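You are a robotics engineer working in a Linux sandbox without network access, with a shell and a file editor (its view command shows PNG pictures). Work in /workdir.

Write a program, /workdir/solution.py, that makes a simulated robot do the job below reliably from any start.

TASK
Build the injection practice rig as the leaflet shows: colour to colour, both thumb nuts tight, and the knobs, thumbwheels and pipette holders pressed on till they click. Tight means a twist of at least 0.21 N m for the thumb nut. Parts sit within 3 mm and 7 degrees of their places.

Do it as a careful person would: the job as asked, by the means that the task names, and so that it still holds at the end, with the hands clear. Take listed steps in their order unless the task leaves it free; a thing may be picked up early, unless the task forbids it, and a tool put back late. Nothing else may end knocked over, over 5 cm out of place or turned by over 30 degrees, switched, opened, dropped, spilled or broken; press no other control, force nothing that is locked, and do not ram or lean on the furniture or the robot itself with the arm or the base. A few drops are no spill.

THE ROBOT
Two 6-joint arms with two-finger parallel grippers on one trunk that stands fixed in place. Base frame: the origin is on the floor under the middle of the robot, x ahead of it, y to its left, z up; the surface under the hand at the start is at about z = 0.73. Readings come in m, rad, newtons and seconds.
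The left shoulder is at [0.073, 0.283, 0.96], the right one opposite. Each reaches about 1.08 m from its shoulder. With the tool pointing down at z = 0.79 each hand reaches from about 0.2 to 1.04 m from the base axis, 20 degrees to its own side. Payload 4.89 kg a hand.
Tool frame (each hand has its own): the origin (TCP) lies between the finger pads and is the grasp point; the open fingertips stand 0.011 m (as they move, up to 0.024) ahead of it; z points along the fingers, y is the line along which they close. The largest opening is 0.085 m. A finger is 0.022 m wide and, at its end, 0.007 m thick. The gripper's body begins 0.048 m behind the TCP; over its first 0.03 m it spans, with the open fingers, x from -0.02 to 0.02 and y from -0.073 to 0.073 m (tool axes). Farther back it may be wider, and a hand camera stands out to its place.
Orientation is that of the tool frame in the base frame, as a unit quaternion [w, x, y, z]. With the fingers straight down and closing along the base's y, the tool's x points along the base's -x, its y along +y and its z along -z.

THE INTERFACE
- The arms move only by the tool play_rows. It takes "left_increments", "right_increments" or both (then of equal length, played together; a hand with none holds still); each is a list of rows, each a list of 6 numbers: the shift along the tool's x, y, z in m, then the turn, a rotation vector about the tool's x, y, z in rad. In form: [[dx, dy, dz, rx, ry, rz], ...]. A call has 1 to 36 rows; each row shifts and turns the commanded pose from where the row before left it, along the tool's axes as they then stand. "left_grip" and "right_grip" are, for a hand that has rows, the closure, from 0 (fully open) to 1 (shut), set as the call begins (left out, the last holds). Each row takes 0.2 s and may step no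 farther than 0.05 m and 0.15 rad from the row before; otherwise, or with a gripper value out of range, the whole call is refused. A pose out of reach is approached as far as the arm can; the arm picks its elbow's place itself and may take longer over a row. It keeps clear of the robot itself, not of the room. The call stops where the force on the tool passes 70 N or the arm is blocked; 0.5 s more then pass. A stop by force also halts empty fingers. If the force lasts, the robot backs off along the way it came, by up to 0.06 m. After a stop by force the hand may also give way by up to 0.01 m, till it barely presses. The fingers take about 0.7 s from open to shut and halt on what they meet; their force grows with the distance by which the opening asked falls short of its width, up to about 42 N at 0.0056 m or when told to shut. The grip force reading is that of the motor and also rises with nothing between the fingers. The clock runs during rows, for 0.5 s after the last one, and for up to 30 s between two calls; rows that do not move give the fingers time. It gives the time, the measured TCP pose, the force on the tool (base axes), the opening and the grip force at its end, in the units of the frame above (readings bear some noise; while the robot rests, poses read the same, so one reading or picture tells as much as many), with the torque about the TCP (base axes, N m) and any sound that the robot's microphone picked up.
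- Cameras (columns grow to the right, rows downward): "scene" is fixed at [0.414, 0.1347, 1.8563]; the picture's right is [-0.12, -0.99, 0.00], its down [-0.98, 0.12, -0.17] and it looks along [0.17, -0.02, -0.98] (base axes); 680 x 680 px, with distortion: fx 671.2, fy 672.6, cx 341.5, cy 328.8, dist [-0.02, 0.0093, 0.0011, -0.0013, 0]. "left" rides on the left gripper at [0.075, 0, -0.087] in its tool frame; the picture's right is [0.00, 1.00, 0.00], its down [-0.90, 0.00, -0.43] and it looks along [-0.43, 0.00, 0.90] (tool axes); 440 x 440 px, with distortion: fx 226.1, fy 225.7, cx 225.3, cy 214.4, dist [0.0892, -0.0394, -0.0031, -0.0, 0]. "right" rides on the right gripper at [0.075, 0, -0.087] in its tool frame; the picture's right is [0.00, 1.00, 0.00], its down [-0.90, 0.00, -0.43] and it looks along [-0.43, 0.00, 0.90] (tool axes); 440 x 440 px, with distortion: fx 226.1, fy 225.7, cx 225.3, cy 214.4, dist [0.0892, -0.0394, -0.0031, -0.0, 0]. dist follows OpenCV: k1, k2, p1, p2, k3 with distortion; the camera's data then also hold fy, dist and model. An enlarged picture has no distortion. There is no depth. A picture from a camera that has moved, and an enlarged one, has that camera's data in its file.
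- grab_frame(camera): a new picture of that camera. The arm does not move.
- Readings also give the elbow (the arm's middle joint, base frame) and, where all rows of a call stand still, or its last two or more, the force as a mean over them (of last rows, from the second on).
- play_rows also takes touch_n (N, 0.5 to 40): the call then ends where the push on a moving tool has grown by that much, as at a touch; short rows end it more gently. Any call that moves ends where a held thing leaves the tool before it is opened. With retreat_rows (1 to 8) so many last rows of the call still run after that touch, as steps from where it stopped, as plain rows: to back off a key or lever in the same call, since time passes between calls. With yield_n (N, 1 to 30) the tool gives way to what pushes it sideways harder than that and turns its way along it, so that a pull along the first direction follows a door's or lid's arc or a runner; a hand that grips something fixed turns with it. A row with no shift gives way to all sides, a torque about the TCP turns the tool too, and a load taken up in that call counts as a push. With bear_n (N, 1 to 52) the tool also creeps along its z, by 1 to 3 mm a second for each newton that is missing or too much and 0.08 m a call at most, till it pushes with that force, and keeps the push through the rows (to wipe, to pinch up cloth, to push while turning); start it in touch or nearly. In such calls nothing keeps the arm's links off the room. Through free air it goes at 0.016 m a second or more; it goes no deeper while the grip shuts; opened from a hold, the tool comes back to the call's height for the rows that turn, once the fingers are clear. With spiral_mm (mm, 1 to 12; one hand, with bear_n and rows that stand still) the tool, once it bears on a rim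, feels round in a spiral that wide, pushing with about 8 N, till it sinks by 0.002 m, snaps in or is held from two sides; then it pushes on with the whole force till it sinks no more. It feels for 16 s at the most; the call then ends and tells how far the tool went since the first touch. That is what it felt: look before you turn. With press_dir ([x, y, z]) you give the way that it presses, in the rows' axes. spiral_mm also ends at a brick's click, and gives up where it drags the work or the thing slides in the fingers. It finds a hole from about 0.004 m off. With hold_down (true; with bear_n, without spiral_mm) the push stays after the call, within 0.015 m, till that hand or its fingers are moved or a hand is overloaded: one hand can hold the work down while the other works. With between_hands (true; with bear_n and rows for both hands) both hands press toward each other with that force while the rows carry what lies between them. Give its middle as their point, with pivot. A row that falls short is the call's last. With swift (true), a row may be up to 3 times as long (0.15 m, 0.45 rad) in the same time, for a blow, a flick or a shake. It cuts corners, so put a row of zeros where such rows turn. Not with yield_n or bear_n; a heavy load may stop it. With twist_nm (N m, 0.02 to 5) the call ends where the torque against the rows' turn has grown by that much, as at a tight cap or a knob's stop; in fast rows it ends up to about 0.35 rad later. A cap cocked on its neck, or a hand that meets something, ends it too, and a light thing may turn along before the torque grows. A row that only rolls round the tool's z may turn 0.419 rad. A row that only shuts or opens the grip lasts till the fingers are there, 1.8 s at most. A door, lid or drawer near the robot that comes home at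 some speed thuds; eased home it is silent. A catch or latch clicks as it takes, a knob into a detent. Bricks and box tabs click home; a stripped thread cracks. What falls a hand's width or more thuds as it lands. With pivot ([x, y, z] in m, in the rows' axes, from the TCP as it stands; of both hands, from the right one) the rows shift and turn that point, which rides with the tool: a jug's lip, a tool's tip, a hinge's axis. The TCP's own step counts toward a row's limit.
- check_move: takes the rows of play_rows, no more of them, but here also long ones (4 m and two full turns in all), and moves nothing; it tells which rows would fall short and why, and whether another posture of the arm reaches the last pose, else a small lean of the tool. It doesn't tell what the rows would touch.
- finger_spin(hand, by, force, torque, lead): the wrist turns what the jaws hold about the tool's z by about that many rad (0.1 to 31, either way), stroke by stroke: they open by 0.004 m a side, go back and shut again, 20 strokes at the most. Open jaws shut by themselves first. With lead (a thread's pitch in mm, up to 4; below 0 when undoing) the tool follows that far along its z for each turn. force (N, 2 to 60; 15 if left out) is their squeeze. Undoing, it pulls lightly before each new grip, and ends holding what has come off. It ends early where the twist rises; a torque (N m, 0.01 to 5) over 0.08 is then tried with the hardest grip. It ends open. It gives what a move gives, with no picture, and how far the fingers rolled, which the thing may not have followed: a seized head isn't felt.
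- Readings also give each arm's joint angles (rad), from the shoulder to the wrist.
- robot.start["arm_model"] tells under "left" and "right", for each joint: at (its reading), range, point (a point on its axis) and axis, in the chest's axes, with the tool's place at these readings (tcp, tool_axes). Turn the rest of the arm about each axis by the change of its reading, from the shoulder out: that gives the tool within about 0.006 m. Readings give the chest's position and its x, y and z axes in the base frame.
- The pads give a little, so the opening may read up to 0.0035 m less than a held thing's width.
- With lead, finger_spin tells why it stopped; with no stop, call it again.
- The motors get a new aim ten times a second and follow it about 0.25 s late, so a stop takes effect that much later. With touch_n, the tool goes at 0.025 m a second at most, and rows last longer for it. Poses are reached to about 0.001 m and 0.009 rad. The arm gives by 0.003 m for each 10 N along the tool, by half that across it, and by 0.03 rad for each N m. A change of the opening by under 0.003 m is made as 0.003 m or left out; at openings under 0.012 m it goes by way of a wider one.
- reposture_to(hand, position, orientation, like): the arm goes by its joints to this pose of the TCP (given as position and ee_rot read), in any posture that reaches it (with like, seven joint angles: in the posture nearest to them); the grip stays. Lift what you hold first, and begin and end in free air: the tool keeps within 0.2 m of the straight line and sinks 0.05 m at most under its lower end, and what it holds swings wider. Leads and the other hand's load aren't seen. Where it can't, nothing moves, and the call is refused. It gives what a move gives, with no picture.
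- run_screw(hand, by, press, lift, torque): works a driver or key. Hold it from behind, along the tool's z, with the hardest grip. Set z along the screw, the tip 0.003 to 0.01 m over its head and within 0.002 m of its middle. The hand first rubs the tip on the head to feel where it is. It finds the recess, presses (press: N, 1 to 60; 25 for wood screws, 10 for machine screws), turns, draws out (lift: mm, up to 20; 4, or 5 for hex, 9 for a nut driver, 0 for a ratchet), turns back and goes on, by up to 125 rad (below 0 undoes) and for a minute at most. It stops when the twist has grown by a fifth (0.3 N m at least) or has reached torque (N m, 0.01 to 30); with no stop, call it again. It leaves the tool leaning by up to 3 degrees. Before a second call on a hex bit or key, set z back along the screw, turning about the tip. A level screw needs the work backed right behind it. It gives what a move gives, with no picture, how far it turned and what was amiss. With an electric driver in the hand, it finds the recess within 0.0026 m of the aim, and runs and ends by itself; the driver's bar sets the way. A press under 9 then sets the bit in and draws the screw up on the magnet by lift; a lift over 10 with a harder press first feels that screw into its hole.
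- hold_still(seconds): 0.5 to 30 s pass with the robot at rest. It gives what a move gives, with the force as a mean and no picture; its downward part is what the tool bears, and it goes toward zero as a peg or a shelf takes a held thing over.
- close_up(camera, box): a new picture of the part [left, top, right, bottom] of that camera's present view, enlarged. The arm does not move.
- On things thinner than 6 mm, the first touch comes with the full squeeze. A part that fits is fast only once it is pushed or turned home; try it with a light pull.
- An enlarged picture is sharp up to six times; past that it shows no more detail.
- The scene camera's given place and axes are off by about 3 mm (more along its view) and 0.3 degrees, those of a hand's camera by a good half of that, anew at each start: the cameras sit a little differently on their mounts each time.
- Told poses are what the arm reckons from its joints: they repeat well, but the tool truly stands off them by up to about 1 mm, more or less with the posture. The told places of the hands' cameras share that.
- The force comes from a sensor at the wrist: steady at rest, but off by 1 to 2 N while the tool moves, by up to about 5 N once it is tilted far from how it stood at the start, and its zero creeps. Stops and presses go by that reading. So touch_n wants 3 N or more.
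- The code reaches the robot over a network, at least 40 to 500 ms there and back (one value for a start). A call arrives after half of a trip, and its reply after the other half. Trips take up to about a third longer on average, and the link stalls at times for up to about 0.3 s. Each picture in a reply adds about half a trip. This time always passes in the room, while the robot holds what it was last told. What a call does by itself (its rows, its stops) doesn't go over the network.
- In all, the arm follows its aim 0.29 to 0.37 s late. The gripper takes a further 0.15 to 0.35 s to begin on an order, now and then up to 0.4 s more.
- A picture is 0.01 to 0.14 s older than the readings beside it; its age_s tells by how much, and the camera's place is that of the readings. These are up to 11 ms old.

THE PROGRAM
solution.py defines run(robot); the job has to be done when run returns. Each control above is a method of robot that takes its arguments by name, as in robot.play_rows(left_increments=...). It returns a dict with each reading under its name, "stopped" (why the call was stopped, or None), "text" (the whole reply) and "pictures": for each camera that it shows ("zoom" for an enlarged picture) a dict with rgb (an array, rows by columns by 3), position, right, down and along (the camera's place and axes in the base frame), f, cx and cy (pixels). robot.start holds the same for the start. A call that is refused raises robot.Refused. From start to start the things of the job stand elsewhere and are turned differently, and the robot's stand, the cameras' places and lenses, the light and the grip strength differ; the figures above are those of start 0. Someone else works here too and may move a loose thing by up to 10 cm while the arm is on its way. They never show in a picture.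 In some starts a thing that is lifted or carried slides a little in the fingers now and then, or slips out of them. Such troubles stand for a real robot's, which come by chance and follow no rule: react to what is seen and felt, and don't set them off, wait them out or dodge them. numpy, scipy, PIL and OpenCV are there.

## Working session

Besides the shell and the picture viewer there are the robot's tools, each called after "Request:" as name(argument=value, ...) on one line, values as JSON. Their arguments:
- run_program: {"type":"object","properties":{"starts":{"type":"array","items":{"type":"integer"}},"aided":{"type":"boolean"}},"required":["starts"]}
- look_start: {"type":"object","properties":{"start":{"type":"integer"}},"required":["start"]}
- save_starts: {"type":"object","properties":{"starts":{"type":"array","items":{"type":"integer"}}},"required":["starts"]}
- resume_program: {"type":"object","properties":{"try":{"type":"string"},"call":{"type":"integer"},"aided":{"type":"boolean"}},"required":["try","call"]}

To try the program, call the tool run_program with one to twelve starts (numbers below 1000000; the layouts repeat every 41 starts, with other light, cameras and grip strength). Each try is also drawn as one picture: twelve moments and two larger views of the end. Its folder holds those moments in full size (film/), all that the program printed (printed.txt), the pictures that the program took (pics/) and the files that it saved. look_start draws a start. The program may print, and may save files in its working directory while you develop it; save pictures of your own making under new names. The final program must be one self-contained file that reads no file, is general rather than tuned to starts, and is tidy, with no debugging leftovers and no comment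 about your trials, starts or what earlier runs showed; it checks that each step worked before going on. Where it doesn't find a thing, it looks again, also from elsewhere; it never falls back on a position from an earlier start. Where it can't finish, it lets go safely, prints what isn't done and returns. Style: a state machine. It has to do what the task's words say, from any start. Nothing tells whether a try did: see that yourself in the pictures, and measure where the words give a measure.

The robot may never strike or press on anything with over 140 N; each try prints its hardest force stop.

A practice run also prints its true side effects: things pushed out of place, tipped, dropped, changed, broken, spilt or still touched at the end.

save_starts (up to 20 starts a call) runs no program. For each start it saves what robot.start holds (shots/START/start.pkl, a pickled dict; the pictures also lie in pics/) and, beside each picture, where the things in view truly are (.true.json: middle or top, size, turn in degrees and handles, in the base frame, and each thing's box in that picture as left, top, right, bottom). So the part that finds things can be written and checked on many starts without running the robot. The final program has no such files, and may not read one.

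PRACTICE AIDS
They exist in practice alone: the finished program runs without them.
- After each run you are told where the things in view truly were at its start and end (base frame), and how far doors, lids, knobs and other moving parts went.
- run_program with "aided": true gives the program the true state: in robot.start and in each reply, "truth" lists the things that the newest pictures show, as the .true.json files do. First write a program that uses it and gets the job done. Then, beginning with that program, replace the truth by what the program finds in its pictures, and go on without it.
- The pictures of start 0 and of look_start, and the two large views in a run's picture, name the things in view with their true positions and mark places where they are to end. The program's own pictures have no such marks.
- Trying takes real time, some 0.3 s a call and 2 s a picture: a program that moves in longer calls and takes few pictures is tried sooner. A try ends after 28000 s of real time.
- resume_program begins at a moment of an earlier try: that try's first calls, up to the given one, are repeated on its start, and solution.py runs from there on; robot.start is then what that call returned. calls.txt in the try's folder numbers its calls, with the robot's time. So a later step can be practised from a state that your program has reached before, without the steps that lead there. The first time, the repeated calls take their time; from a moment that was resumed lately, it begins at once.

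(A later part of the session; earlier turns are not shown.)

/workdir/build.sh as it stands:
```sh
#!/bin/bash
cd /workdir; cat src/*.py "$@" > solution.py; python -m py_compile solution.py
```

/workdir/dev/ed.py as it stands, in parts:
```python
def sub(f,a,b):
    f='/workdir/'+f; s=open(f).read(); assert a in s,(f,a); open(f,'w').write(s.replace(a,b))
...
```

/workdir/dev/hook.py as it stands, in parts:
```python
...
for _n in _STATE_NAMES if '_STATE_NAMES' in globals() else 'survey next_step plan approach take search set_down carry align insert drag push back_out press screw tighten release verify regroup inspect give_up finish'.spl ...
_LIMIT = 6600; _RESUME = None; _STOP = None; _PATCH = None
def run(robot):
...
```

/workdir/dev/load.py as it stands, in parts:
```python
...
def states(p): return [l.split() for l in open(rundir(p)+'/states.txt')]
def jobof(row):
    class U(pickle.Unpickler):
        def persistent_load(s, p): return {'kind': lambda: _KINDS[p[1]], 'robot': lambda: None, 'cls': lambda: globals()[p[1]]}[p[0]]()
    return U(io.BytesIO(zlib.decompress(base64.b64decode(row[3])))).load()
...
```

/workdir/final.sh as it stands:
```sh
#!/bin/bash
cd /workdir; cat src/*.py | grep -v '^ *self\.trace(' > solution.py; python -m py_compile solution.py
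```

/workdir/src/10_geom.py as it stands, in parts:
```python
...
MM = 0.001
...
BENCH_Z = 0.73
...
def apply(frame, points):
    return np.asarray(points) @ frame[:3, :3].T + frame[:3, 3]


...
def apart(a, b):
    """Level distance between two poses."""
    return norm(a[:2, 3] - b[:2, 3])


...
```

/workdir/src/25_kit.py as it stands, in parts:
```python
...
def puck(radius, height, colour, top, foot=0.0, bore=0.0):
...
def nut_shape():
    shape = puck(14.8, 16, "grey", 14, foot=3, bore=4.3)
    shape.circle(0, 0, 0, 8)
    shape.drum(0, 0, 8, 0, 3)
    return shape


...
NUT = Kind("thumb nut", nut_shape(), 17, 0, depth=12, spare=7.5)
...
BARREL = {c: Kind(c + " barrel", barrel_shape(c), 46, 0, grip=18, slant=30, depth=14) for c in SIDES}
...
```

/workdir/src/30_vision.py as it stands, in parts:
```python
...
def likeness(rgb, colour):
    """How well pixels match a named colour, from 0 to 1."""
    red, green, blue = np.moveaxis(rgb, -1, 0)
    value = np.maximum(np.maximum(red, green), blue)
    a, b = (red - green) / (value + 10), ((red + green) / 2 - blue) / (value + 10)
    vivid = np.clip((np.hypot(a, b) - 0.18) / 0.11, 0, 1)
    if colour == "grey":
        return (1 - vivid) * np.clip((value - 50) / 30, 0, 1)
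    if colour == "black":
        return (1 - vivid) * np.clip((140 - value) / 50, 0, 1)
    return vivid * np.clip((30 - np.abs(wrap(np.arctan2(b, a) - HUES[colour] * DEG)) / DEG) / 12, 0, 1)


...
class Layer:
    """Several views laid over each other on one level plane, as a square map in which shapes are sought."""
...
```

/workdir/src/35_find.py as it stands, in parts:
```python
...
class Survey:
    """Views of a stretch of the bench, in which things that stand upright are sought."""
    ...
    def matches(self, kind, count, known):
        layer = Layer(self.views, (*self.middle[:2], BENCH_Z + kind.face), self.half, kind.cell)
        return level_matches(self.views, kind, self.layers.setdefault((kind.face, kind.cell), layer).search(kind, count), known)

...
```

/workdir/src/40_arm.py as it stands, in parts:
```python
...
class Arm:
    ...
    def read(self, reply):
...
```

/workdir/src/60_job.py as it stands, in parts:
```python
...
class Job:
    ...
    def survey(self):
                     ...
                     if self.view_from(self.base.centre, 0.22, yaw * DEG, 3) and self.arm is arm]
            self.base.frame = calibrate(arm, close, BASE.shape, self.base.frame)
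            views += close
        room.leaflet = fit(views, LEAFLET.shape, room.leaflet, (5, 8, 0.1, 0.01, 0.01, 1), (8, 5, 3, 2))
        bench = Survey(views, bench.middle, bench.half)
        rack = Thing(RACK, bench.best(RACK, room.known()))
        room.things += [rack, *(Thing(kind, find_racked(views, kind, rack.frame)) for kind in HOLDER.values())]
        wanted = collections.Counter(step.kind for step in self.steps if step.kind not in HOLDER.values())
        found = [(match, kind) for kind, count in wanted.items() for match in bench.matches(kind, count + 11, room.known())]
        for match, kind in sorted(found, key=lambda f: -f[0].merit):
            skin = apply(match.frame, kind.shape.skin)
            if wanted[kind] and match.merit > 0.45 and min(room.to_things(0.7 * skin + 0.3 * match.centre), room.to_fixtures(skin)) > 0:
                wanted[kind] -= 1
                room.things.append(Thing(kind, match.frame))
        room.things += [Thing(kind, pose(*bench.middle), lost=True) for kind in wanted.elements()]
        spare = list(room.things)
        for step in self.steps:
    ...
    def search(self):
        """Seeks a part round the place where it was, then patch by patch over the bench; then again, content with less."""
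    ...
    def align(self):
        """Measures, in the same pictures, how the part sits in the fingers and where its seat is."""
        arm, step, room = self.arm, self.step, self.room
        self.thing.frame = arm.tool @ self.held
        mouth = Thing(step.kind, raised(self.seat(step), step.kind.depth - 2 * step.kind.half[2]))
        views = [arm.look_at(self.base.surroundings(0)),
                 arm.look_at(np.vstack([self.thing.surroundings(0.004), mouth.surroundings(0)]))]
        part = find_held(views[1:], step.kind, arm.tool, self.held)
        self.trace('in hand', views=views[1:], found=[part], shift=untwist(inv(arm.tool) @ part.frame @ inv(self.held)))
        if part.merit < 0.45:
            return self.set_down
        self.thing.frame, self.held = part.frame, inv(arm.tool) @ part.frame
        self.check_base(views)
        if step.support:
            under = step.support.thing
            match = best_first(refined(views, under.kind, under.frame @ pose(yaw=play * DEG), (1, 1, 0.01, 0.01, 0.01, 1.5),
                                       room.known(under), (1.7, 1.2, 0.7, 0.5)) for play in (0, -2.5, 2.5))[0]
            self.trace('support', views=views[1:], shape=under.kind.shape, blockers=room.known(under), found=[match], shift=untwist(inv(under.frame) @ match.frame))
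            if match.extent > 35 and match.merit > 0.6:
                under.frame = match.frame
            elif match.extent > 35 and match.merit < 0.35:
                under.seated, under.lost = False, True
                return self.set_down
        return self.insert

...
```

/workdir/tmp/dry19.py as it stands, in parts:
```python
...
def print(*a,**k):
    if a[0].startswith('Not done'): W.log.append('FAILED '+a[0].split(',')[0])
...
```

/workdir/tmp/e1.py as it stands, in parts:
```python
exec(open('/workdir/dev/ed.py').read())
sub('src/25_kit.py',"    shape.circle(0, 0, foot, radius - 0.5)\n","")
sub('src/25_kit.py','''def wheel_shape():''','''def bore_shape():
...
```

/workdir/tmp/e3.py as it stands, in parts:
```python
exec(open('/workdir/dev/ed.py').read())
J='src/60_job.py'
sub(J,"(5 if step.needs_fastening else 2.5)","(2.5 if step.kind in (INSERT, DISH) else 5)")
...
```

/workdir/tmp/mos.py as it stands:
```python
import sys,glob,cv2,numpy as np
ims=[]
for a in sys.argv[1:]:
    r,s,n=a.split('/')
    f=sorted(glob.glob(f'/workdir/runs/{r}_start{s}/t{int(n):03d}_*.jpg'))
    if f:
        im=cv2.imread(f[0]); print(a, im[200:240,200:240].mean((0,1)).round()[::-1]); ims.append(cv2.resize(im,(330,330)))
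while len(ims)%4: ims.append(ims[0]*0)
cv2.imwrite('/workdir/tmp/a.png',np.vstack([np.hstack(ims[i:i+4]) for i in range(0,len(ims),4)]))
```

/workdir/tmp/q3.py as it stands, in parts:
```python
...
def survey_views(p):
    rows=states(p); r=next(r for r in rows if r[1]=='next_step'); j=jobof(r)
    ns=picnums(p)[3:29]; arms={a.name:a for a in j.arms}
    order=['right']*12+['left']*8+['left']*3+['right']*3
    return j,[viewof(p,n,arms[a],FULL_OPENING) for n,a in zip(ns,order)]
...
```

```bash
cd /workdir && python - <<'E'
exec(open('dev/ed.py').read())
sub('src/30_vision.py','''    if colour == "grey":
        return (1 - vivid) * np.clip((value - 50) / 30, 0, 1)
''','''    if colour == "steel":
        return 1 - vivid
    if colour == "grey":
        return (1 - vivid) * np.clip((value - 35) / 35, 0, 1)
''')
sub('src/25_kit.py','puck(14.8, 16, "grey", 14','puck(14.8, 16, "steel", 14')
sub('src/60_job.py','match.extent > 35 and match.merit < 0.35','match.extent > 35 and match.merit < 0.25')
E
cat > tmp/q4.py <<'E'
exec(open('/workdir/tmp/q3.py').read().split("if __name__")[0])
for r in sys.argv[1:]:
    j,views=survey_views('034_start'+r)
    last=[jobof(x) for x in states('034_start'+r) if x[1]=='plan'][0]
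    b=Survey(views,apply(j.room.bench,[0.36,0.28,0]),0.56)
    known=[(t.kind.shape,t.frame) for t in j.room.things[:4]]
    out=r
    for k in BARREL.values():
        t=next(t for t in last.room.things if t.kind is k)
        for face in (46,44,40):
            k.face=face*MM
            L=b.layers.setdefault((k.face,k.cell),Layer(views,(*b.middle[:2],BENCH_Z+k.face),b.half,k.cell))
            fs=L.search(k,30)
            out+=f' {k.name[0]}{face}:'+str(next((i for i,f in enumerate(fs) if apart(f,t.frame)<0.005),None))
    ms=b.matches(NUT,13,known)
    out+=' nut '+' '.join(f'{m.merit:.2f}'+min(last.room.things,key=lambda t:apart(t.frame,m.frame)).kind.name[-5:] for m in ms[:5])
    print(out,flush=True)
E
(python tmp/q4.py 22 5 7 9 & python tmp/q4.py 11 18 23 24; wait)
```

```text
22 t46:17 t44:None t40:21 r46:0 r44:5 r40:22 nut 0.74b nut 0.75b nut 0.53older 0.51wheel 0.50wheel
11 t46:0 t44:21 t40:23 r46:1 r44:25 r40:23 nut 0.74b nut 0.57nsert 0.51nsert 0.65b nut 0.51wheel
18 t46:0 t44:1 t40:4 r46:1 r44:0 r40:2 nut 0.72b nut 0.58wheel 0.57older 0.54wheel 0.69b nut
5 t46:0 t44:0 t40:0 r46:1 r44:0 r40:3 nut 0.77b nut 0.57wheel 0.75b nut 0.49wheel 0.55drive
7 t46:0 t44:0 t40:1 r46:1 r44:9 r40:2 nut 0.78b nut 0.78b nut 0.54drive 0.48wheel 0.45wheel
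23 t46:1 t44:12 t40:20 r46:0 r44:0 r40:0 nut 0.53wheel 0.72b nut 0.52wheel 0.72b nut 0.52wheel
9 t46:1 t44:1 t40:1 r46:0 r44:0 r40:0 nut 0.57wheel 0.84b nut 0.80b nut 0.59dish 0.50wheel
24 t46:1 t44:2 t40:2 r46:0 r44:0 r40:3 nut 0.81b nut 0.50wheel 0.48wheel 0.56d arm 0.76b nut
```

```bash
cd /workdir && sed -i 's/bench.matches(kind, count + 11,/bench.matches(kind, count + 19,/' src/60_job.py && ./final.sh && wc solution.py && awk 'length>120' solution.py | wc -l && awk 'length>130' solution.py | wc -l; awk 'length>140' solution.py | wc -l; python -m pyflakes solution.py; which black ruff yapf autopep8; ./build.sh dev/hook.py; df -h /workdir | tail -1; du -sh runs
```

```text
  2069  12851 104062 solution.py
64
19
5
/dev/vda        252G  3.6G   78G   5% /
1.9G	runs
python3.13: No module named pyflakes
which: no black in (/usr/local/sbin:/usr/local/bin:/usr/sbin:/usr/bin:/sbin:/bin)
which: no ruff in (/usr/local/sbin:/usr/local/bin:/usr/sbin:/usr/bin:/sbin:/bin)
which: no yapf in (/usr/local/sbin:/usr/local/bin:/usr/sbin:/usr/bin:/sbin:/bin)
which: no autopep8 in (/usr/local/sbin:/usr/local/bin:/usr/sbin:/usr/bin:/sbin:/bin)
```

```bash
cd /workdir && sed -i 's/^_LIMIT = 6600/_LIMIT = 8000/' dev/hook.py && ./build.sh dev/hook.py && ls tmp/halt 2>/dev/null
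```

```text
(no output)
```

Request:
run_program(starts=[41,42,43,44,45,47,49,51,53], aided=true)

```text
start 41: the program ran to its end; ended at 1037 s after 471 calls; force stops 0; side effects: none; picture: runs/035_start41/film.png
truly, at the start (base frame, m): injection rig base middle [0.556, 0.124, 0.776], turned -170.0 degrees; riser block middle [0.636, 0.416, 0.737], turned -133.0 degrees; teal coarse drive middle [0.876, 0.516, 0.745], turned 113.0 degrees; fine drive middle [0.637, 0.528, 0.739], turned 169.0 degrees; gold holder arm middle [0.511, 0.306, 0.74], turned -152.0 degrees; teal injector barrel middle [0.56, 0.442, 0.757], turned -168.0 degrees; riser block middle [0.617, -0.043, 0.737], turned -84.0 degrees; red coarse drive middle [0.436, -0.054, 0.745], turned 40.0 degrees; fine drive middle [0.686, -0.08, 0.739], turned 6.0 degrees; gold holder arm middle [0.43, -0.181, 0.74], turned -164.0 degrees; red injector barrel middle [0.754, -0.034, 0.757], turned 33.0 degrees; round stage insert middle [0.761, 0.382, 0.737], turned -70.0 degrees; practice dish middle [0.886, -0.147, 0.736], turned 93.0 degrees; thumb nut middle [0.903, 0.437, 0.738], turned 42.0 degrees; blue drive knob middle [0.575, 0.545, 0.739], turned 71.0 degrees; black injector thumbwheel middle [0.682, 0.321, 0.738], turned 147.0 degrees
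truly, at the end (base frame, m): injection rig base middle [0.556, 0.125, 0.776], turned -170.0 degrees; riser block middle [0.69, 0.119, 0.753], turned -170.0 degrees; teal coarse drive middle [0.688, 0.135, 0.775], turned -170.0 degrees; fine drive middle [0.689, 0.118, 0.791], turned -170.0 degrees; gold holder arm middle [0.679, 0.117, 0.81], turned -173.0 degrees; teal injector barrel middle [0.618, 0.179, 0.773], turned 166.0 degrees; riser block middle [0.433, 0.072, 0.753], turned 10.0 degrees; red coarse drive middle [0.43, 0.088, 0.775], turned -170.0 degrees; fine drive middle [0.434, 0.072, 0.791], turned 10.0 degrees; gold holder arm middle [0.445, 0.074, 0.81], turned 10.0 degrees; red injector barrel middle [0.48, 0.154, 0.773], turned -154.0 degrees; round stage insert middle [0.561, 0.096, 0.756], turned 32.0 degrees; practice dish middle [0.561, 0.096, 0.765], turned 89.0 degrees; thumb nut middle [0.699, 0.121, 0.82], turned 2.0 degrees; blue drive knob middle [0.694, 0.155, 0.791], turned -92.0 degrees; black injector thumbwheel middle [0.618, 0.179, 0.8], turned 138.0 degrees
thumb nut on the teal side: tight at 0.31 N m
thumb nut on the red side: tight at 0.29 N m
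The rig is built.

start 42: the program ran to its end; ended at 927 s after 460 calls; force stops 0; side effects: none; picture: runs/035_start42/film.png
truly, at the start (base frame, m): injection rig base middle [0.62, 0.281, 0.776], turned -85.0 degrees; riser block middle [0.441, 0.307, 0.737], turned 151.0 degrees; teal coarse drive middle [0.422, 0.485, 0.745], turned -163.0 degrees; fine drive middle [0.468, 0.222, 0.739], turned -29.0 degrees; gold holder arm middle [0.889, 0.618, 0.74], turned 129.0 degrees; teal injector barrel middle [0.674, 0.495, 0.757], turned -106.0 degrees; riser block middle [0.629, -0.013, 0.737], turned 24.0 degrees; red coarse drive middle [0.469, 0.058, 0.745], turned -70.0 degrees; fine drive middle [0.839, -0.024, 0.739], turned 46.0 degrees; gold holder arm middle [0.441, -0.047, 0.74], turned -83.0 degrees; red injector barrel middle [0.55, 0.042, 0.757], turned 162.0 degrees; round stage insert middle [0.457, 0.604, 0.737], turned 37.0 degrees; practice dish middle [0.711, -0.046, 0.736], turned -173.0 degrees; thumb nut middle [0.747, 0.505, 0.738], turned 108.0 degrees; blue drive knob middle [0.594, 0.582, 0.739], turned -160.0 degrees; black injector thumbwheel middle [0.698, 0.577, 0.738], turned 174.0 degrees
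truly, at the end (base frame, m): injection rig base middle [0.62, 0.281, 0.776], turned -85.0 degrees; riser block middle [0.637, 0.413, 0.753], turned -85.0 degrees; teal coarse drive middle [0.621, 0.412, 0.775], turned -85.0 degrees; fine drive middle [0.637, 0.413, 0.791], turned -85.0 degrees; gold holder arm middle [0.638, 0.402, 0.81], turned -85.0 degrees; teal injector barrel middle [0.572, 0.346, 0.773], turned -15.0 degrees; riser block middle [0.662, 0.154, 0.753], turned 95.0 degrees; red coarse drive middle [0.645, 0.151, 0.775], turned -84.0 degrees; fine drive middle [0.662, 0.155, 0.791], turned 95.0 degrees; gold holder arm middle [0.661, 0.165, 0.81], turned 96.0 degrees; red injector barrel middle [0.585, 0.207, 0.773], turned 23.0 degrees; round stage insert middle [0.649, 0.283, 0.756], turned -20.0 degrees; practice dish middle [0.649, 0.283, 0.765], turned 176.0 degrees; thumb nut middle [0.636, 0.423, 0.82], turned -134.0 degrees; blue drive knob middle [0.601, 0.42, 0.791], turned 136.0 degrees; black injector thumbwheel middle [0.572, 0.346, 0.8], turned -103.0 degrees
thumb nut on the teal side: tight at 0.30 N m
thumb nut on the red side: tight at 0.29 N m
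The rig is built.

start 43: the program ran to its end; ended at 1224 s after 492 calls; force stops 0; side effects: none; picture: runs/035_start43/film.png
truly, at the start (base frame, m): injection rig base middle [0.668, 0.139, 0.776], turned -91.0 degrees; riser block middle [0.773, 0.336, 0.737], turned -83.0 degrees; teal coarse drive middle [0.662, 0.491, 0.745], turned 1.0 degrees; fine drive middle [0.517, 0.537, 0.739], turned 161.0 degrees; gold holder arm middle [0.507, 0.392, 0.74], turned -169.0 degrees; teal injector barrel middle [0.724, 0.479, 0.757], turned -163.0 degrees; riser block middle [0.513, 0.203, 0.737], turned -74.0 degrees; red coarse drive middle [0.527, 0.028, 0.745], turned -81.0 degrees; fine drive middle [0.654, -0.133, 0.739], turned -3.0 degrees; gold holder arm middle [0.475, -0.19, 0.74], turned 44.0 degrees; red injector barrel middle [0.737, -0.121, 0.757], turned 73.0 degrees; round stage insert middle [0.883, 0.406, 0.737], turned 179.0 degrees; practice dish middle [0.797, -0.124, 0.736], turned 16.0 degrees; thumb nut middle [0.705, 0.364, 0.738], turned -124.0 degrees; blue drive knob middle [0.787, 0.516, 0.739], turned 110.0 degrees; black injector thumbwheel middle [0.434, 0.184, 0.738], turned -114.0 degrees
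truly, at the end (base frame, m): injection rig base middle [0.667, 0.14, 0.776], turned -91.0 degrees; riser block middle [0.699, 0.27, 0.753], turned -91.0 degrees; teal coarse drive middle [0.682, 0.271, 0.775], turned -91.0 degrees; fine drive middle [0.7, 0.27, 0.791], turned -91.0 degrees; gold holder arm middle [0.699, 0.259, 0.81], turned -91.0 degrees; teal injector barrel middle [0.627, 0.211, 0.773], turned 100.0 degrees; riser block middle [0.696, 0.01, 0.753], turned 90.0 degrees; red coarse drive middle [0.679, 0.009, 0.775], turned -91.0 degrees; fine drive middle [0.696, 0.01, 0.791], turned 89.0 degrees; gold holder arm middle [0.696, 0.021, 0.81], turned 89.0 degrees; red injector barrel middle [0.625, 0.071, 0.773], turned 96.0 degrees; round stage insert middle [0.697, 0.14, 0.756], turned -85.0 degrees; practice dish middle [0.698, 0.139, 0.765], turned 25.0 degrees; thumb nut middle [0.699, 0.28, 0.82], turned -40.0 degrees; blue drive knob middle [0.664, 0.281, 0.791], turned -5.0 degrees; black injector thumbwheel middle [0.627, 0.211, 0.8], turned 109.0 degrees
stage insert: the part slipped out
fine drive on the teal side: the part slipped out
thumb nut on the teal side: tight at 0.36 N m
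thumb nut on the red side: tight at 0.39 N m
The rig is built.

start 44: the program ran to its end; ended at 1272 s after 543 calls; force stops 0; side effects: none; picture: runs/035_start44/film.png
truly, at the start (base frame, m): injection rig base middle [0.748, 0.143, 0.776], turned -91.0 degrees; riser block middle [0.724, 0.38, 0.737], turned -168.0 degrees; teal coarse drive middle [1.055, 0.401, 0.745], turned 66.0 degrees; fine drive middle [0.823, 0.362, 0.739], turned 69.0 degrees; gold holder arm middle [0.582, 0.305, 0.74], turned -52.0 degrees; teal injector barrel middle [0.859, 0.443, 0.757], turned 53.0 degrees; riser block middle [0.622, 0.104, 0.737], turned -102.0 degrees; red coarse drive middle [0.686, -0.088, 0.745], turned -12.0 degrees; fine drive middle [0.879, -0.159, 0.739], turned -85.0 degrees; gold holder arm middle [0.72, -0.197, 0.74], turned -85.0 degrees; red injector barrel middle [0.759, -0.05, 0.757], turned 74.0 degrees; round stage insert middle [0.763, 0.488, 0.737], turned -30.0 degrees; practice dish middle [0.807, -0.112, 0.736], turned -58.0 degrees; thumb nut middle [0.608, 0.173, 0.738], turned -174.0 degrees; blue drive knob middle [0.671, 0.523, 0.739], turned -157.0 degrees; black injector thumbwheel middle [0.842, 0.516, 0.738], turned 167.0 degrees
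truly, at the end (base frame, m): injection rig base middle [0.747, 0.15, 0.776], turned -91.0 degrees; riser block middle [0.779, 0.279, 0.753], turned -91.0 degrees; teal coarse drive middle [0.762, 0.28, 0.775], turned -91.0 degrees; fine drive middle [0.779, 0.279, 0.791], turned -91.0 degrees; gold holder arm middle [0.779, 0.269, 0.81], turned -91.0 degrees; teal injector barrel middle [0.707, 0.22, 0.773], turned -62.0 degrees; riser block middle [0.775, 0.019, 0.753], turned 90.0 degrees; red coarse drive middle [0.759, 0.019, 0.775], turned -91.0 degrees; fine drive middle [0.776, 0.019, 0.791], turned 89.0 degrees; gold holder arm middle [0.776, 0.03, 0.81], turned 89.0 degrees; red injector barrel middle [0.705, 0.08, 0.773], turned 129.0 degrees; round stage insert middle [0.777, 0.148, 0.756], turned -133.0 degrees; practice dish middle [0.777, 0.147, 0.765], turned -25.0 degrees; thumb nut middle [0.779, 0.289, 0.82], turned -14.0 degrees; blue drive knob middle [0.743, 0.29, 0.791], turned 111.0 degrees; black injector thumbwheel middle [0.707, 0.22, 0.8], turned -16.0 degrees
riser on the red side: the part slipped out
riser on the red side: the part slipped out
teal coarse drive on the teal side: the part slipped out
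thumb nut on the teal side: tight at 0.29 N m
thumb nut on the red side: tight at 0.29 N m
The rig is built.

start 45: the program ran to its end; ended at 1098 s after 445 calls; force stops 0; side effects: none; picture: runs/035_start45/film.png
truly, at the start (base frame, m): injection rig base middle [0.582, 0.191, 0.776], turned -85.0 degrees; riser block middle [0.351, 0.372, 0.737], turned 104.0 degrees; teal coarse drive middle [0.425, 0.302, 0.745], turned -172.0 degrees; fine drive middle [0.421, 0.213, 0.739], turned -63.0 degrees; gold holder arm middle [0.481, 0.466, 0.74], turned 141.0 degrees; teal injector barrel middle [0.791, 0.559, 0.757], turned -16.0 degrees; riser block middle [0.794, -0.143, 0.737], turned -136.0 degrees; red coarse drive middle [0.439, 0.04, 0.745], turned -70.0 degrees; fine drive middle [0.576, -0.157, 0.739], turned -16.0 degrees; gold holder arm middle [0.597, -0.021, 0.74], turned 166.0 degrees; red injector barrel middle [0.905, -0.107, 0.757], turned 114.0 degrees; round stage insert middle [0.708, 0.514, 0.737], turned -17.0 degrees; practice dish middle [0.74, -0.034, 0.736], turned -119.0 degrees; thumb nut middle [0.41, 0.449, 0.738], turned 66.0 degrees; blue drive knob middle [0.565, 0.468, 0.739], turned -122.0 degrees; black injector thumbwheel middle [0.655, 0.411, 0.738], turned 52.0 degrees
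truly, at the end (base frame, m): injection rig base middle [0.581, 0.191, 0.776], turned -85.0 degrees; riser block middle [0.599, 0.323, 0.753], turned -85.0 degrees; teal coarse drive middle [0.582, 0.323, 0.775], turned -85.0 degrees; fine drive middle [0.599, 0.323, 0.791], turned -85.0 degrees; gold holder arm middle [0.6, 0.312, 0.81], turned -85.0 degrees; teal injector barrel middle [0.533, 0.257, 0.773], turned -134.0 degrees; red coarse drive middle [0.607, 0.061, 0.775], turned -84.0 degrees; fine drive middle [0.624, 0.064, 0.791], turned 96.0 degrees; gold holder arm middle [0.623, 0.075, 0.81], turned 95.0 degrees; red injector barrel middle [0.547, 0.117, 0.773], turned -169.0 degrees; round stage insert middle [0.611, 0.194, 0.756], turned 81.0 degrees; practice dish middle [0.611, 0.194, 0.765], turned -98.0 degrees; thumb nut middle [0.598, 0.333, 0.82], turned -126.0 degrees; blue drive knob middle [0.563, 0.33, 0.791], turned -35.0 degrees; black injector thumbwheel middle [0.533, 0.257, 0.8], turned 43.0 degrees; teal pipette holder middle [0.606, 0.249, 0.809], turned -85.0 degrees
thumb nut on the teal side: tight at 0.35 N m
thumb nut on the red side: tight at 0.30 N m
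The rig is built.

start 47: the program ran to its end; ended at 1152 s after 483 calls; force stops 0; side effects: none; picture: runs/035_start47/film.png
truly, at the start (base frame, m): injection rig base middle [0.724, 0.175, 0.776], turned -85.0 degrees; riser block middle [0.809, 0.386, 0.737], turned -77.0 degrees; teal coarse drive middle [0.695, 0.461, 0.745], turned -48.0 degrees; fine drive middle [0.49, 0.225, 0.739], turned -106.0 degrees; gold holder arm middle [0.461, 0.323, 0.74], turned 157.0 degrees; teal injector barrel middle [0.638, 0.576, 0.757], turned 19.0 degrees; riser block middle [0.527, -0.168, 0.737], turned -74.0 degrees; red coarse drive middle [0.559, -0.086, 0.745], turned 178.0 degrees; fine drive middle [0.655, -0.097, 0.739], turned -99.0 degrees; gold holder arm middle [0.569, 0.149, 0.74], turned 155.0 degrees; red injector barrel middle [0.881, 0.028, 0.757], turned 179.0 degrees; round stage insert middle [0.835, 0.489, 0.737], turned 104.0 degrees; practice dish middle [0.741, -0.062, 0.736], turned -105.0 degrees; thumb nut middle [0.979, 0.52, 0.738], turned 155.0 degrees; blue drive knob middle [0.878, 0.393, 0.739], turned 140.0 degrees; black injector thumbwheel middle [0.6, 0.293, 0.738], turned 106.0 degrees
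truly, at the end (base frame, m): injection rig base middle [0.722, 0.175, 0.776], turned -85.0 degrees; riser block middle [0.74, 0.307, 0.753], turned -84.0 degrees; teal coarse drive middle [0.724, 0.307, 0.775], turned -85.0 degrees; fine drive middle [0.741, 0.307, 0.791], turned -85.0 degrees; gold holder arm middle [0.741, 0.296, 0.81], turned -85.0 degrees; teal injector barrel middle [0.675, 0.241, 0.773], turned -118.0 degrees; red coarse drive middle [0.748, 0.046, 0.775], turned -85.0 degrees; fine drive middle [0.764, 0.049, 0.791], turned 95.0 degrees; gold holder arm middle [0.764, 0.059, 0.81], turned 95.0 degrees; red injector barrel middle [0.687, 0.101, 0.773], turned -30.0 degrees; round stage insert middle [0.753, 0.177, 0.756], turned 165.0 degrees; practice dish middle [0.753, 0.177, 0.765], turned -112.0 degrees; thumb nut middle [0.739, 0.317, 0.82], turned 176.0 degrees; blue drive knob middle [0.704, 0.314, 0.791], turned -116.0 degrees; black injector thumbwheel middle [0.675, 0.241, 0.8], turned 60.0 degrees; teal pipette holder middle [0.746, 0.233, 0.809], turned -85.0 degrees
thumb nut on the teal side: tight at 0.30 N m
thumb nut on the red side: tight at 0.30 N m
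teal barrel on the teal side: the part slipped out
The rig is built.

start 49: the program ran to its end; ended at 1081 s after 458 calls; force stops 2, the hardest at 70 N; side effects: none; picture: runs/035_start49/film.png
truly, at the start (base frame, m): injection rig base middle [0.634, 0.219, 0.776], turned -89.0 degrees; riser block middle [0.487, 0.505, 0.737], turned 86.0 degrees; teal coarse drive middle [0.708, 0.553, 0.745], turned 161.0 degrees; fine drive middle [0.394, 0.47, 0.739], turned 44.0 degrees; gold holder arm middle [0.648, 0.444, 0.74], turned 26.0 degrees; teal injector barrel middle [0.583, 0.434, 0.757], turned -102.0 degrees; riser block middle [0.709, 0.014, 0.737], turned -111.0 degrees; red coarse drive middle [0.45, 0.23, 0.745], turned -163.0 degrees; fine drive middle [0.682, -0.057, 0.739], turned -23.0 degrees; gold holder arm middle [0.757, -0.102, 0.74], turned -96.0 degrees; red injector barrel middle [0.503, -0.026, 0.757], turned -97.0 degrees; round stage insert middle [0.749, 0.416, 0.737], turned -90.0 degrees; practice dish middle [0.823, -0.08, 0.736], turned -91.0 degrees; thumb nut middle [0.814, 0.593, 0.738], turned 56.0 degrees; blue drive knob middle [0.806, 0.521, 0.739], turned 35.0 degrees; black injector thumbwheel middle [0.632, 0.568, 0.738], turned -180.0 degrees
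truly, at the end (base frame, m): injection rig base middle [0.633, 0.219, 0.776], turned -89.0 degrees; riser block middle [0.661, 0.349, 0.753], turned -88.0 degrees; teal coarse drive middle [0.644, 0.35, 0.775], turned -89.0 degrees; fine drive middle [0.661, 0.349, 0.791], turned -89.0 degrees; gold holder arm middle [0.661, 0.338, 0.81], turned -89.0 degrees; teal injector barrel middle [0.59, 0.288, 0.773], turned 83.0 degrees; riser block middle [0.666, 0.089, 0.753], turned 90.0 degrees; red coarse drive middle [0.649, 0.088, 0.775], turned -89.0 degrees; fine drive middle [0.667, 0.089, 0.791], turned 91.0 degrees; gold holder arm middle [0.666, 0.1, 0.81], turned 91.0 degrees; red injector barrel middle [0.593, 0.147, 0.773], turned 114.0 degrees; round stage insert middle [0.663, 0.219, 0.756], turned 129.0 degrees; practice dish middle [0.663, 0.219, 0.765], turned -76.0 degrees; thumb nut middle [0.66, 0.359, 0.82], turned -142.0 degrees; blue drive knob middle [0.624, 0.358, 0.791], turned 163.0 degrees; black injector thumbwheel middle [0.59, 0.288, 0.8], turned -82.0 degrees
thumb nut on the teal side: tight at 0.31 N m
thumb nut on the red side: tight at 0.34 N m
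The rig is built.

start 51: the program ran to its end; ended at 1047 s after 464 calls; force stops 0; side effects: none; picture: runs/035_start51/film.png
truly, at the start (base frame, m): injection rig base middle [0.709, 0.146, 0.776], turned -96.0 degrees; riser block middle [0.601, 0.246, 0.737], turned -104.0 degrees; teal coarse drive middle [0.56, 0.362, 0.745], turned -105.0 degrees; fine drive middle [0.688, 0.396, 0.739], turned 14.0 degrees; gold holder arm middle [0.52, 0.192, 0.74], turned -166.0 degrees; teal injector barrel middle [0.954, 0.448, 0.757], turned -110.0 degrees; riser block middle [0.606, -0.16, 0.737], turned -42.0 degrees; red coarse drive middle [0.563, -0.065, 0.745], turned -76.0 degrees; fine drive middle [0.66, -0.085, 0.739], turned 169.0 degrees; gold holder arm middle [0.899, -0.255, 0.74], turned -49.0 degrees; red injector barrel middle [0.944, -0.167, 0.757], turned -92.0 degrees; round stage insert middle [0.877, 0.318, 0.737], turned -81.0 degrees; practice dish middle [0.598, 0.158, 0.736], turned -175.0 degrees; thumb nut middle [0.779, 0.401, 0.738], turned -36.0 degrees; blue drive knob middle [0.669, 0.517, 0.739], turned 116.0 degrees; black injector thumbwheel middle [0.801, 0.338, 0.738], turned 79.0 degrees
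truly, at the end (base frame, m): injection rig base middle [0.709, 0.146, 0.776], turned -96.0 degrees; riser block middle [0.752, 0.273, 0.753], turned -96.0 degrees; teal coarse drive middle [0.736, 0.276, 0.775], turned -96.0 degrees; fine drive middle [0.752, 0.273, 0.791], turned -96.0 degrees; gold holder arm middle [0.751, 0.262, 0.81], turned -96.0 degrees; teal injector barrel middle [0.675, 0.22, 0.773], turned -33.0 degrees; red coarse drive middle [0.708, 0.014, 0.775], turned -96.0 degrees; fine drive middle [0.725, 0.014, 0.791], turned 84.0 degrees; gold holder arm middle [0.726, 0.025, 0.81], turned 84.0 degrees; red injector barrel middle [0.66, 0.081, 0.773], turned -14.0 degrees; round stage insert middle [0.739, 0.143, 0.756], turned -24.0 degrees; practice dish middle [0.739, 0.143, 0.765], turned -40.0 degrees; thumb nut middle [0.753, 0.283, 0.82], turned 31.0 degrees; blue drive knob middle [0.718, 0.287, 0.791], turned 36.0 degrees; black injector thumbwheel middle [0.675, 0.22, 0.8], turned -139.0 degrees; teal pipette holder middle [0.745, 0.2, 0.809], turned -96.0 degrees
thumb nut on the teal side: tight at 0.32 N m
thumb nut on the red side: tight at 0.33 N m
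The rig is built.

start 53: the program ran to its end; ended at 1102 s after 506 calls; force stops 0; side effects: none; picture: runs/035_start53/film.png
truly, at the start (base frame, m): injection rig base middle [0.766, 0.056, 0.776], turned -97.0 degrees; riser block middle [0.95, 0.288, 0.737], turned 79.0 degrees; teal coarse drive middle [0.911, 0.214, 0.745], turned 4.0 degrees; fine drive middle [0.549, 0.25, 0.739], turned 39.0 degrees; gold holder arm middle [0.644, 0.425, 0.74], turned 152.0 degrees; teal injector barrel middle [0.613, 0.085, 0.757], turned -81.0 degrees; riser block middle [0.596, -0.089, 0.737], turned -41.0 degrees; red coarse drive middle [0.993, -0.267, 0.745], turned -63.0 degrees; fine drive middle [0.688, -0.244, 0.739], turned -61.0 degrees; gold holder arm middle [0.505, -0.115, 0.74], turned 74.0 degrees; red injector barrel middle [0.646, 0.007, 0.757], turned 103.0 degrees; round stage insert middle [1.08, 0.294, 0.737], turned -80.0 degrees; practice dish middle [0.883, -0.152, 0.736], turned -84.0 degrees; thumb nut middle [0.69, 0.325, 0.738], turned 74.0 degrees; blue drive knob middle [0.806, 0.292, 0.739], turned 23.0 degrees; black injector thumbwheel middle [0.75, 0.284, 0.738], turned 76.0 degrees
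truly, at the end (base frame, m): injection rig base middle [0.766, 0.056, 0.776], turned -97.0 degrees; riser block middle [0.81, 0.181, 0.753], turned -96.0 degrees; teal coarse drive middle [0.794, 0.185, 0.775], turned -97.0 degrees; fine drive middle [0.811, 0.181, 0.791], turned -97.0 degrees; gold holder arm middle [0.809, 0.171, 0.81], turned -97.0 degrees; teal injector barrel middle [0.732, 0.13, 0.773], turned -108.0 degrees; riser block middle [0.781, -0.077, 0.753], turned 83.0 degrees; red coarse drive middle [0.764, -0.076, 0.775], turned -97.0 degrees; fine drive middle [0.781, -0.077, 0.791], turned 84.0 degrees; gold holder arm middle [0.783, -0.066, 0.81], turned 83.0 degrees; red injector barrel middle [0.717, -0.009, 0.773], turned 107.0 degrees; round stage insert middle [0.796, 0.052, 0.756], turned -163.0 degrees; practice dish middle [0.796, 0.053, 0.765], turned 150.0 degrees; thumb nut middle [0.812, 0.192, 0.82], turned 180.0 degrees; blue drive knob middle [0.777, 0.196, 0.791], turned 135.0 degrees; black injector thumbwheel middle [0.732, 0.13, 0.8], turned 178.0 degrees
thumb nut on the teal side: tight at 0.31 N m
thumb nut on the red side: tight at 0.33 N m
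The rig is built.
```

```bash
cd /workdir; python dev/brief.py '035*' | cut -c1-260; grep -n '70 N\|force on the tool' runs/035_start49/trace.txt | cut -c1-250
```

```text
## 035_start41
  102 real=478 teal coarse drive teal: R31l25 a.93 P35l0 a.95 v.92
  137 real=636 fine drive teal: R49l25 a.86 P53l0 a.90 v.91
  458 real=3683 None: inspect.00
  last == call 458 t=1014 cpu=77 real=3683 None | The rig is built.
## 035_start42
  46 real=218 stage insert: P2l0 a.06 s.91 e.82^ P6l0 a.82 v.83
  102 real=443 riser red: P28l0 a.89 low[70.6 59.4 -5.9] v.80
  172 real=797 gold arm teal: R63l-10 a.93 P67l0 a.93 v.92
  447 real=3117 None: inspect.00 inspect.00
  last == call 447 t=907 cpu=72 real=3117 None | The rig is built.
## 035_start43
  46 real=238 stage insert: P2l0 a.78 !the_part_slipped_out s.88 e.72^
  83 real=429 riser teal: P18l0 a.94 low[70.0 59.1 -4.2] v.92
  112 real=598 teal coarse drive teal: R32l-10 a.92 P36l0 a.95 v.93
  148 real=804 fine drive teal: R50l25 a.90 P54l0 a.91 !the_part_slipped_out s.92 e.85^ P60l0 a.91 v.88
  478 real=4166 None: inspect.00 inspect.00
  last == call 478 t=1195 cpu=112 real=4166 None | The rig is built.
## 035_start44
  87 real=408 riser red: P24l0 a.95 !the_part_slipped_out s.85 e.84^ P30l0 a.88 !the_part_slipped_out s.72 e.44 e.38 e.32 s.77 e.74^ P42l0 a.86 v.86
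  169 real=867 teal coarse drive teal: R49l-20 a.90 R51l-25 a.91 P55l0 a.93 !the_part_slipped_out s.91 e.89^ P61l0 a.93 v.93
  473 real=3388 thumbwheel teal: R183l25 a.84 P187l0 a.87 pu v.85 pr+ v.88
  530 real=3734 None: inspect.00 inspect.00
  last == call 530 t=1251 cpu=221 real=3734 None | The rig is built.
## 035_start45
  75 real=390 riser teal: R17r0 a.86 P21l0 a.91 v.92
  197 real=1055 thumb nut teal: R77l-5 a.86 P81l0 a.91 T v.92
  432 real=3378 None: inspect.00 inspect.00
  last == call 432 t=1072 cpu=76 real=3378 None | The rig is built.
## 035_start47
  185 real=972 thumb nut teal: R73l-10 a.90 P77l0 a.86 T v.92
  293 real=2396 knob teal: P107l0 a.84 hand.59 pu v.85
  360 real=2948 teal barrel teal: P144l30 a.27 s.78 e.76^ P148l-30 a.85 !the_part_slipped_out s.83 e.84/0.74 P154l-18 a.24 s.85 e.85/0.73 P158l18 a.88 v.89
  469 real=3652 None: inspect.00 inspect.00
  last == call 469 t=1129 cpu=173 real=3652 None | The rig is built.
## 035_start49
  88 real=428 riser red: P24l0 a.93 low[68.6 58.0 -3.4] v.84
  103 real=544 teal coarse drive teal: R31l-10 a.92 P35l0 a.94 v.93
  138 real=718 fine drive teal: R49l10 a.93 P53l0 a.89 v.89
  199 real=1047 thumb nut teal: R81l20 a.90 P85l0 a.89 T v.89
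  445 real=3541 None: inspect.00 inspect.00
  last == call 445 t=1058 cpu=70 real=3541 None | The rig is built.
## 035_start51
  115 real=566 red coarse drive red: P38l0 a.06 s.86 e.91^ P42l0 a.87 v.94
  451 real=3453 None: inspect.00
  last == call 451 t=1022 cpu=99 real=3453 None | The rig is built.
## 035_start53
  46 real=189 stage insert: R2l-30 a.75 NONE drag e.82^ P8l-15 a.82 R10l-20 a.82 P14l0 a.83 v.83
  145 real=673 red coarse drive red: R50r10 a.95 P54r0 a.93 v.94
  199 real=974 gold arm teal: R75l20 a.92 P79l0 a.92 v.91
  433 real=3203 thumbwheel teal: P175l0 a.91 s.89 e.91^ P180l0 a.88 pu v.87
  493 real=3505 None: inspect.36 inspect.00
  last == call 493 t=1080 cpu=99 real=3505 None | The rig is built.
9:      !! call 57: stopped in row 8 (left hand): the force on the tool passed its limit at 70 N (the readings are from after the stop) []
10:      !! call 58: stopped in row 2 (left hand): the force on the tool passed its limit at 70 N (the readings are from after the stop) []
```

```bash
cd /workdir && sed -n 3,22p runs/035_start49/trace.txt | cut -c1-200; grep -E '^(5[4-9]|6[0-2]) ' runs/035_start49/moves.txt | cut -c1-260; grep inspect runs/035_start{42,53}/trace.txt | cut -d: -f2 | cut -c1-120; grep -A22 '== call 360' runs/035_start47/trace.txt | cut -c1-170;  grep -A9 '== call 433' runs/035_start53/trace.txt | cut -c1-170
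```

```text
== call 46 t=59 cpu=40 real=214 stage insert
    2 plan stage insert left w58 o72 ang [-52.   0.] tcp [-0. -0. 25.]
    3 approach merit 0.82/186
    4 gripped 57.6 left=-0.08
    5 in hand merit 0.87/180 shift [0.3 0.2 -0.3 0.1 -0.6 0.0]
    6 base merit 0.91/398 shift [-0.4 -0.1 0.7 -0.0 -0.0 -0.3]
      !! call 57: stopped in row 8 (left hand): the force on the tool passed its limit at 70 N (the readings are from after the stop) []
      !! call 58: stopped in row 2 (left hand): the force on the tool passed its limit at 70 N (the readings are from after the stop) []
    7 lowered shift [-0.1 -0.2 -0.9 -0.0 -0.2 0.3] shorts=[2.9 0.9]
    8 verify merit 0.84/153 shift [1.0 0.0 0.2 0.3 0.2 0.0]
== call 61 t=124 cpu=41 real=306 dish
    9 plan dish left w38 o52 ang [155.   0.] tcp [ 0. -0. 27.]
   10 approach merit 0.91/139
   11 gripped 37.6 left=0.41
   12 in hand merit 0.84/138 shift [0.0 0.0 0.1 -0.0 0.5 0.1]
   13 base merit 0.91/376 shift [0.1 -0.4 -0.1 -0.1 0.0 -0.1]
   14 support merit 0.92/293 shift [0.4 0.2 0.0 0.0 0.0 -2.5]
   15 lowered shift [-0.4 -0.1 -0.2 0.1 -0.4 0.1] shorts=[0.2]
   16 verify merit 0.60/76 shift [-0.5 0.1 -0.4 0.4 1.0 0.1]
== call 74 t=149 cpu=44 real=348 riser on the teal side
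56 left 6 {} [0.664, 0.22, 0.7823] [-0.006, 0.121, 0.993, 0.004] [0.8, 0.1, 0.2] 0.0576 115.7 None
57 left 8 {'touch_n': 3.5} [0.6641, 0.2202, 0.7766] [-0.004, 0.121, 0.993, 0.002] [1.3, 0.3, 0.5] 0.0576 118.0 stopped in row 8 (left hand): the force on the tool passed its limit at 70 N (the readings are from after the stop); the commanded pose is now the me
58 left 2 {'bear_n': 8, 'spiral_mm': 2.5} [0.6642, 0.2197, 0.7746] [-0.004, 0.122, 0.993, 0.001] [0.4, 0.4, 0.1] 0.0576 119.3 stopped in row 2 (left hand): the force on the tool passed its limit at 70 N (the readings are from after the stop); the commanded pos
59 left 1 {'left_grip': 0.22626025791324733} [0.6646, 0.2193, 0.7747] [-0.005, 0.122, 0.993, 0.002] [0.6, -0.3, 0.4] 0.0655 121.6 None
60 left 5 {} [0.664, 0.2194, 0.8251] [-0.005, 0.122, 0.993, 0.002] [0.0, -0.5, 0.0] 0.0655 123.5 None
62 left 13 {'left_grip': 0.39038686987104343} [0.8218, -0.0794, 0.8086] [0.001, 0.213, 0.977, -0.001] [0.0, 0.5, 0.6] 0.0516 127.9 None
  183 inspect knob merit 0.89/81 shift [0.3 1.0 -0.1 2.1 -0.4 -0.1]
  184 inspect teal pipette holder merit 0.88/252 shift [0.1 1.0 0.2 0.4 1.9 1.0]
  185 inspect teal barrel merit 0.00/0 shift [0.0 0.0 0.0 -0.0 0.0 0.0]
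  186 inspect thumbwheel merit 0.87/202 shift [0.3 -1.9 0.6 -0.3 0.1 -0.0]
  187 inspect knob merit 0.89/97 shift [-0.2 0.9 0.0 0.5 -2.1 -0.2]
  188 inspect red pipette holder merit 0.91/242 shift [-0.5 0.0 0.0 -0.1 1.0 -0.1]
  189 inspect red barrel merit 0.00/0 shift [0.0 -0.0 0.0 -0.0 -0.0 -0.0]
  190 inspect thumbwheel merit 0.87/201 shift [0.6 0.2 1.1 0.3 0.2 0.0]
  191 inspect stage insert merit 0.85/285 shift [0.2 0.0 1.1 0.1 0.2 -0.0]
  192 inspect dish merit 0.62/139 shift [0.2 -1.0 -0.6 -1.3 1.6 0.2]
  200 inspect knob merit 0.87/119 shift [-0.4 0.1 1.0 -2.0 1.1 0.0]
  201 inspect teal pipette holder merit 0.86/278 shift [0.3 -0.2 1.7 0.3 0.7 -0.4]
  202 inspect teal barrel merit 0.36/6 shift [0.4 -0.3 0.1 0.0 0.0 0.0]
  203 inspect thumbwheel merit 0.80/208 shift [-0.2 -0.3 1.4 -1.4 0.3 0.1]
  204 inspect knob merit 0.86/86 shift [-0.3 0.2 0.0 -0.9 2.0 0.1]
  205 inspect red pipette holder merit 0.84/232 shift [-0.9 -0.8 -0.2 -0.2 1.5 -0.9]
  206 inspect red barrel merit 0.00/0 shift [0.0 0.0 0.0 -0.0 0.0 0.0]
  207 inspect thumbwheel merit 0.84/201 shift [-0.4 1.1 0.6 0.3 0.1 0.0]
  208 inspect stage insert merit 0.85/291 shift [-0.1 -0.1 0.4 -0.2 0.3 0.0]
  209 inspect dish merit 0.61/138 shift [-0.2 0.5 -1.8 -1.3 0.1 0.0]
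== call 360 t=808 cpu=63 real=2948 teal barrel on the teal side
  144 plan teal barrel left w22 o36 ang [100.  30.] tcp [ 1. -5. 44.]
  145 approach merit 0.27/53
  146 search merit 0.78/288 ev 8.2 alt 0.7 at [63.8 57.7 2.3]
  147 examine merit 0.76/284 ev 7.7 alt 1.3 at [63.8 57.6 2.3] lie=[-0.00 0.00 1.00]
  148 plan teal barrel left w22 o36 ang [-77. -30.] tcp [-1. -5. 44.]
  149 approach merit 0.85/112
  150 gripped 21.7 left=0.70
      !! call 382: stopped in row 24 (left hand): the held thing left the tool []
  151 TROUBLE why=the part slipped out
  152 search merit 0.83/332 ev 9.6 alt 2.9 at [68.5 24.2 4.5]
  153 examine merit 0.84/318 ev 9.7 alt 3.8 at [68.5 24.2 4.6] lie=[-0.63 -0.25 0.74]
  154 plan teal barrel left w22 o29 ang [  7. -18.] tcp [-3. -1. 45.]
  155 approach merit 0.24/38
  156 search merit 0.85/296 ev 9.4 alt 3.4 at [68.5 24.2 4.5]
  157 examine merit 0.85/315 ev 9.8 alt 2.6 at [68.5 24.2 4.5] lie=[-0.68 0.05 0.73]
  158 plan teal barrel left w22 o29 ang [-173.   18.] tcp [-3.  0. 45.]
  159 approach merit 0.88/111
  160 gripped 22.0 left=0.53
  161 in hand merit 0.87/85 shift [-0.3 0.2 -0.0 0.1 -0.4 -0.1]
  162 base merit 0.84/430 shift [0.1 0.2 0.9 0.1 -0.0 0.1]
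  163 lowered shift [-1.7 0.0 -0.3 -0.2 0.0 -0.0] shorts=[1.0]
  164 verify merit 0.89/86 shift [0.2 0.1 0.4 -0.1 -0.2 -0.0]
== call 433 t=953 cpu=84 real=3203 thumbwheel on the teal side
  175 plan thumbwheel left w34 o48 ang [102.   0.] tcp [ 0.  0. 26.]
  176 approach merit 0.91/106
  177 gripped 0.0 left=-0.33
  178 search merit 0.89/320 ev 10.5 alt 4.5 at [79.8 25.1 0.8]
  179 examine merit 0.91/312 ev 10.7 alt 4.2 at [79.8 25.2 0.9] lie=[0.00 0.01 1.00]
  180 plan thumbwheel left w34 o48 ang [68.  0.] tcp [ 0.  0. 26.]
  181 approach merit 0.88/105
  182 gripped 33.7 left=-0.23
  183 in hand merit 0.75/106 shift [-0.4 0.3 1.5 0.3 -0.1 0.0]
```

```bash
cd /workdir && grep -l 'passed its limit' runs/*/calls.txt runs/*/trace.txt 2>/dev/null; grep -h -B2 -A2 'passed its limit' runs/0[0-2]*/trace.txt runs/03[0-4]*/trace.txt | cut -c1-180 | head -50; sed -n 55,60p runs/035_start49/calls.txt | cut -c1-420; for r in 41 42 43 44 45 47 51 53; do grep -m1 -A1 "'touch_n': 3.5" runs/035_start$r/moves.txt | cut -c1-170|head -1; done
```

```text
runs/035_start49/trace.txt
55 113.3 s close_up
56 115.7 s play_rows
57 118.0 s play_rows
58 119.3 s play_rows
59 121.6 s play_rows
60 123.5 s play_rows
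57 left 9 {'touch_n': 3.5} [0.5623, 0.094, 0.7745] [-0.006, 0.173, 0.985, -0.001] [-0.6, 0.1, 0.6] 0.0576 113.2 stopped in row 8 (left hand): the force on the tool change
72 left 8 {'touch_n': 3.5} [0.65, 0.2838, 0.7757] [-0.001, -0.051, 0.999, -0.002] [0.0, 0.4, 0.6] 0.0575 136.4 stopped in row 8 (left hand): the force on the tool changed
80 left 7 {'touch_n': 3.5} [0.6976, 0.1382, 0.7879] [0.053, 0.093, 0.994, -0.006] [-0.1, 0.0, 1.3] 0.0375 188.6 stopped in row 7 (left hand): the force on the tool change
58 left 8 {'touch_n': 3.5} [0.7746, 0.1448, 0.7764] [0.129, 0.138, 0.982, -0.015] [0.2, 0.0, 0.2] 0.0575 106.4 stopped in row 8 (left hand): the force on the tool changed
59 left 8 {'touch_n': 3.5} [0.6116, 0.1939, 0.7766] [-0.096, 0.084, 0.992, 0.009] [0.5, 0.8, 0.0] 0.058 133.0 stopped in row 8 (left hand): the force on the tool changed 
58 left 8 {'touch_n': 3.5} [0.7594, 0.1766, 0.7754] [-0.05, 0.083, 0.995, 0.005] [0.4, -0.2, 1.1] 0.0577 111.6 stopped in row 8 (left hand): the force on the tool changed
58 left 9 {'touch_n': 3.5} [0.7397, 0.1431, 0.7744] [0.001, 0.051, 0.999, 0.001] [0.8, 0.2, 0.9] 0.058 114.8 stopped in row 9 (left hand): the force on the tool changed b
85 left 8 {'touch_n': 3.5} [0.7968, 0.0522, 0.7744] [-0.001, 0.192, 0.981, -0.003] [-0.7, -0.7, 0.9] 0.0575 174.3 stopped in row 8 (left hand): the force on the tool chan
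```

```bash
cd /workdir && python tmp/mos.py 035/49/5 035/49/6 035/49/8 035/49/16 035/47/145 035/47/153 035/47/155 035/47/157 >/dev/null
```

```text
(no output)
```

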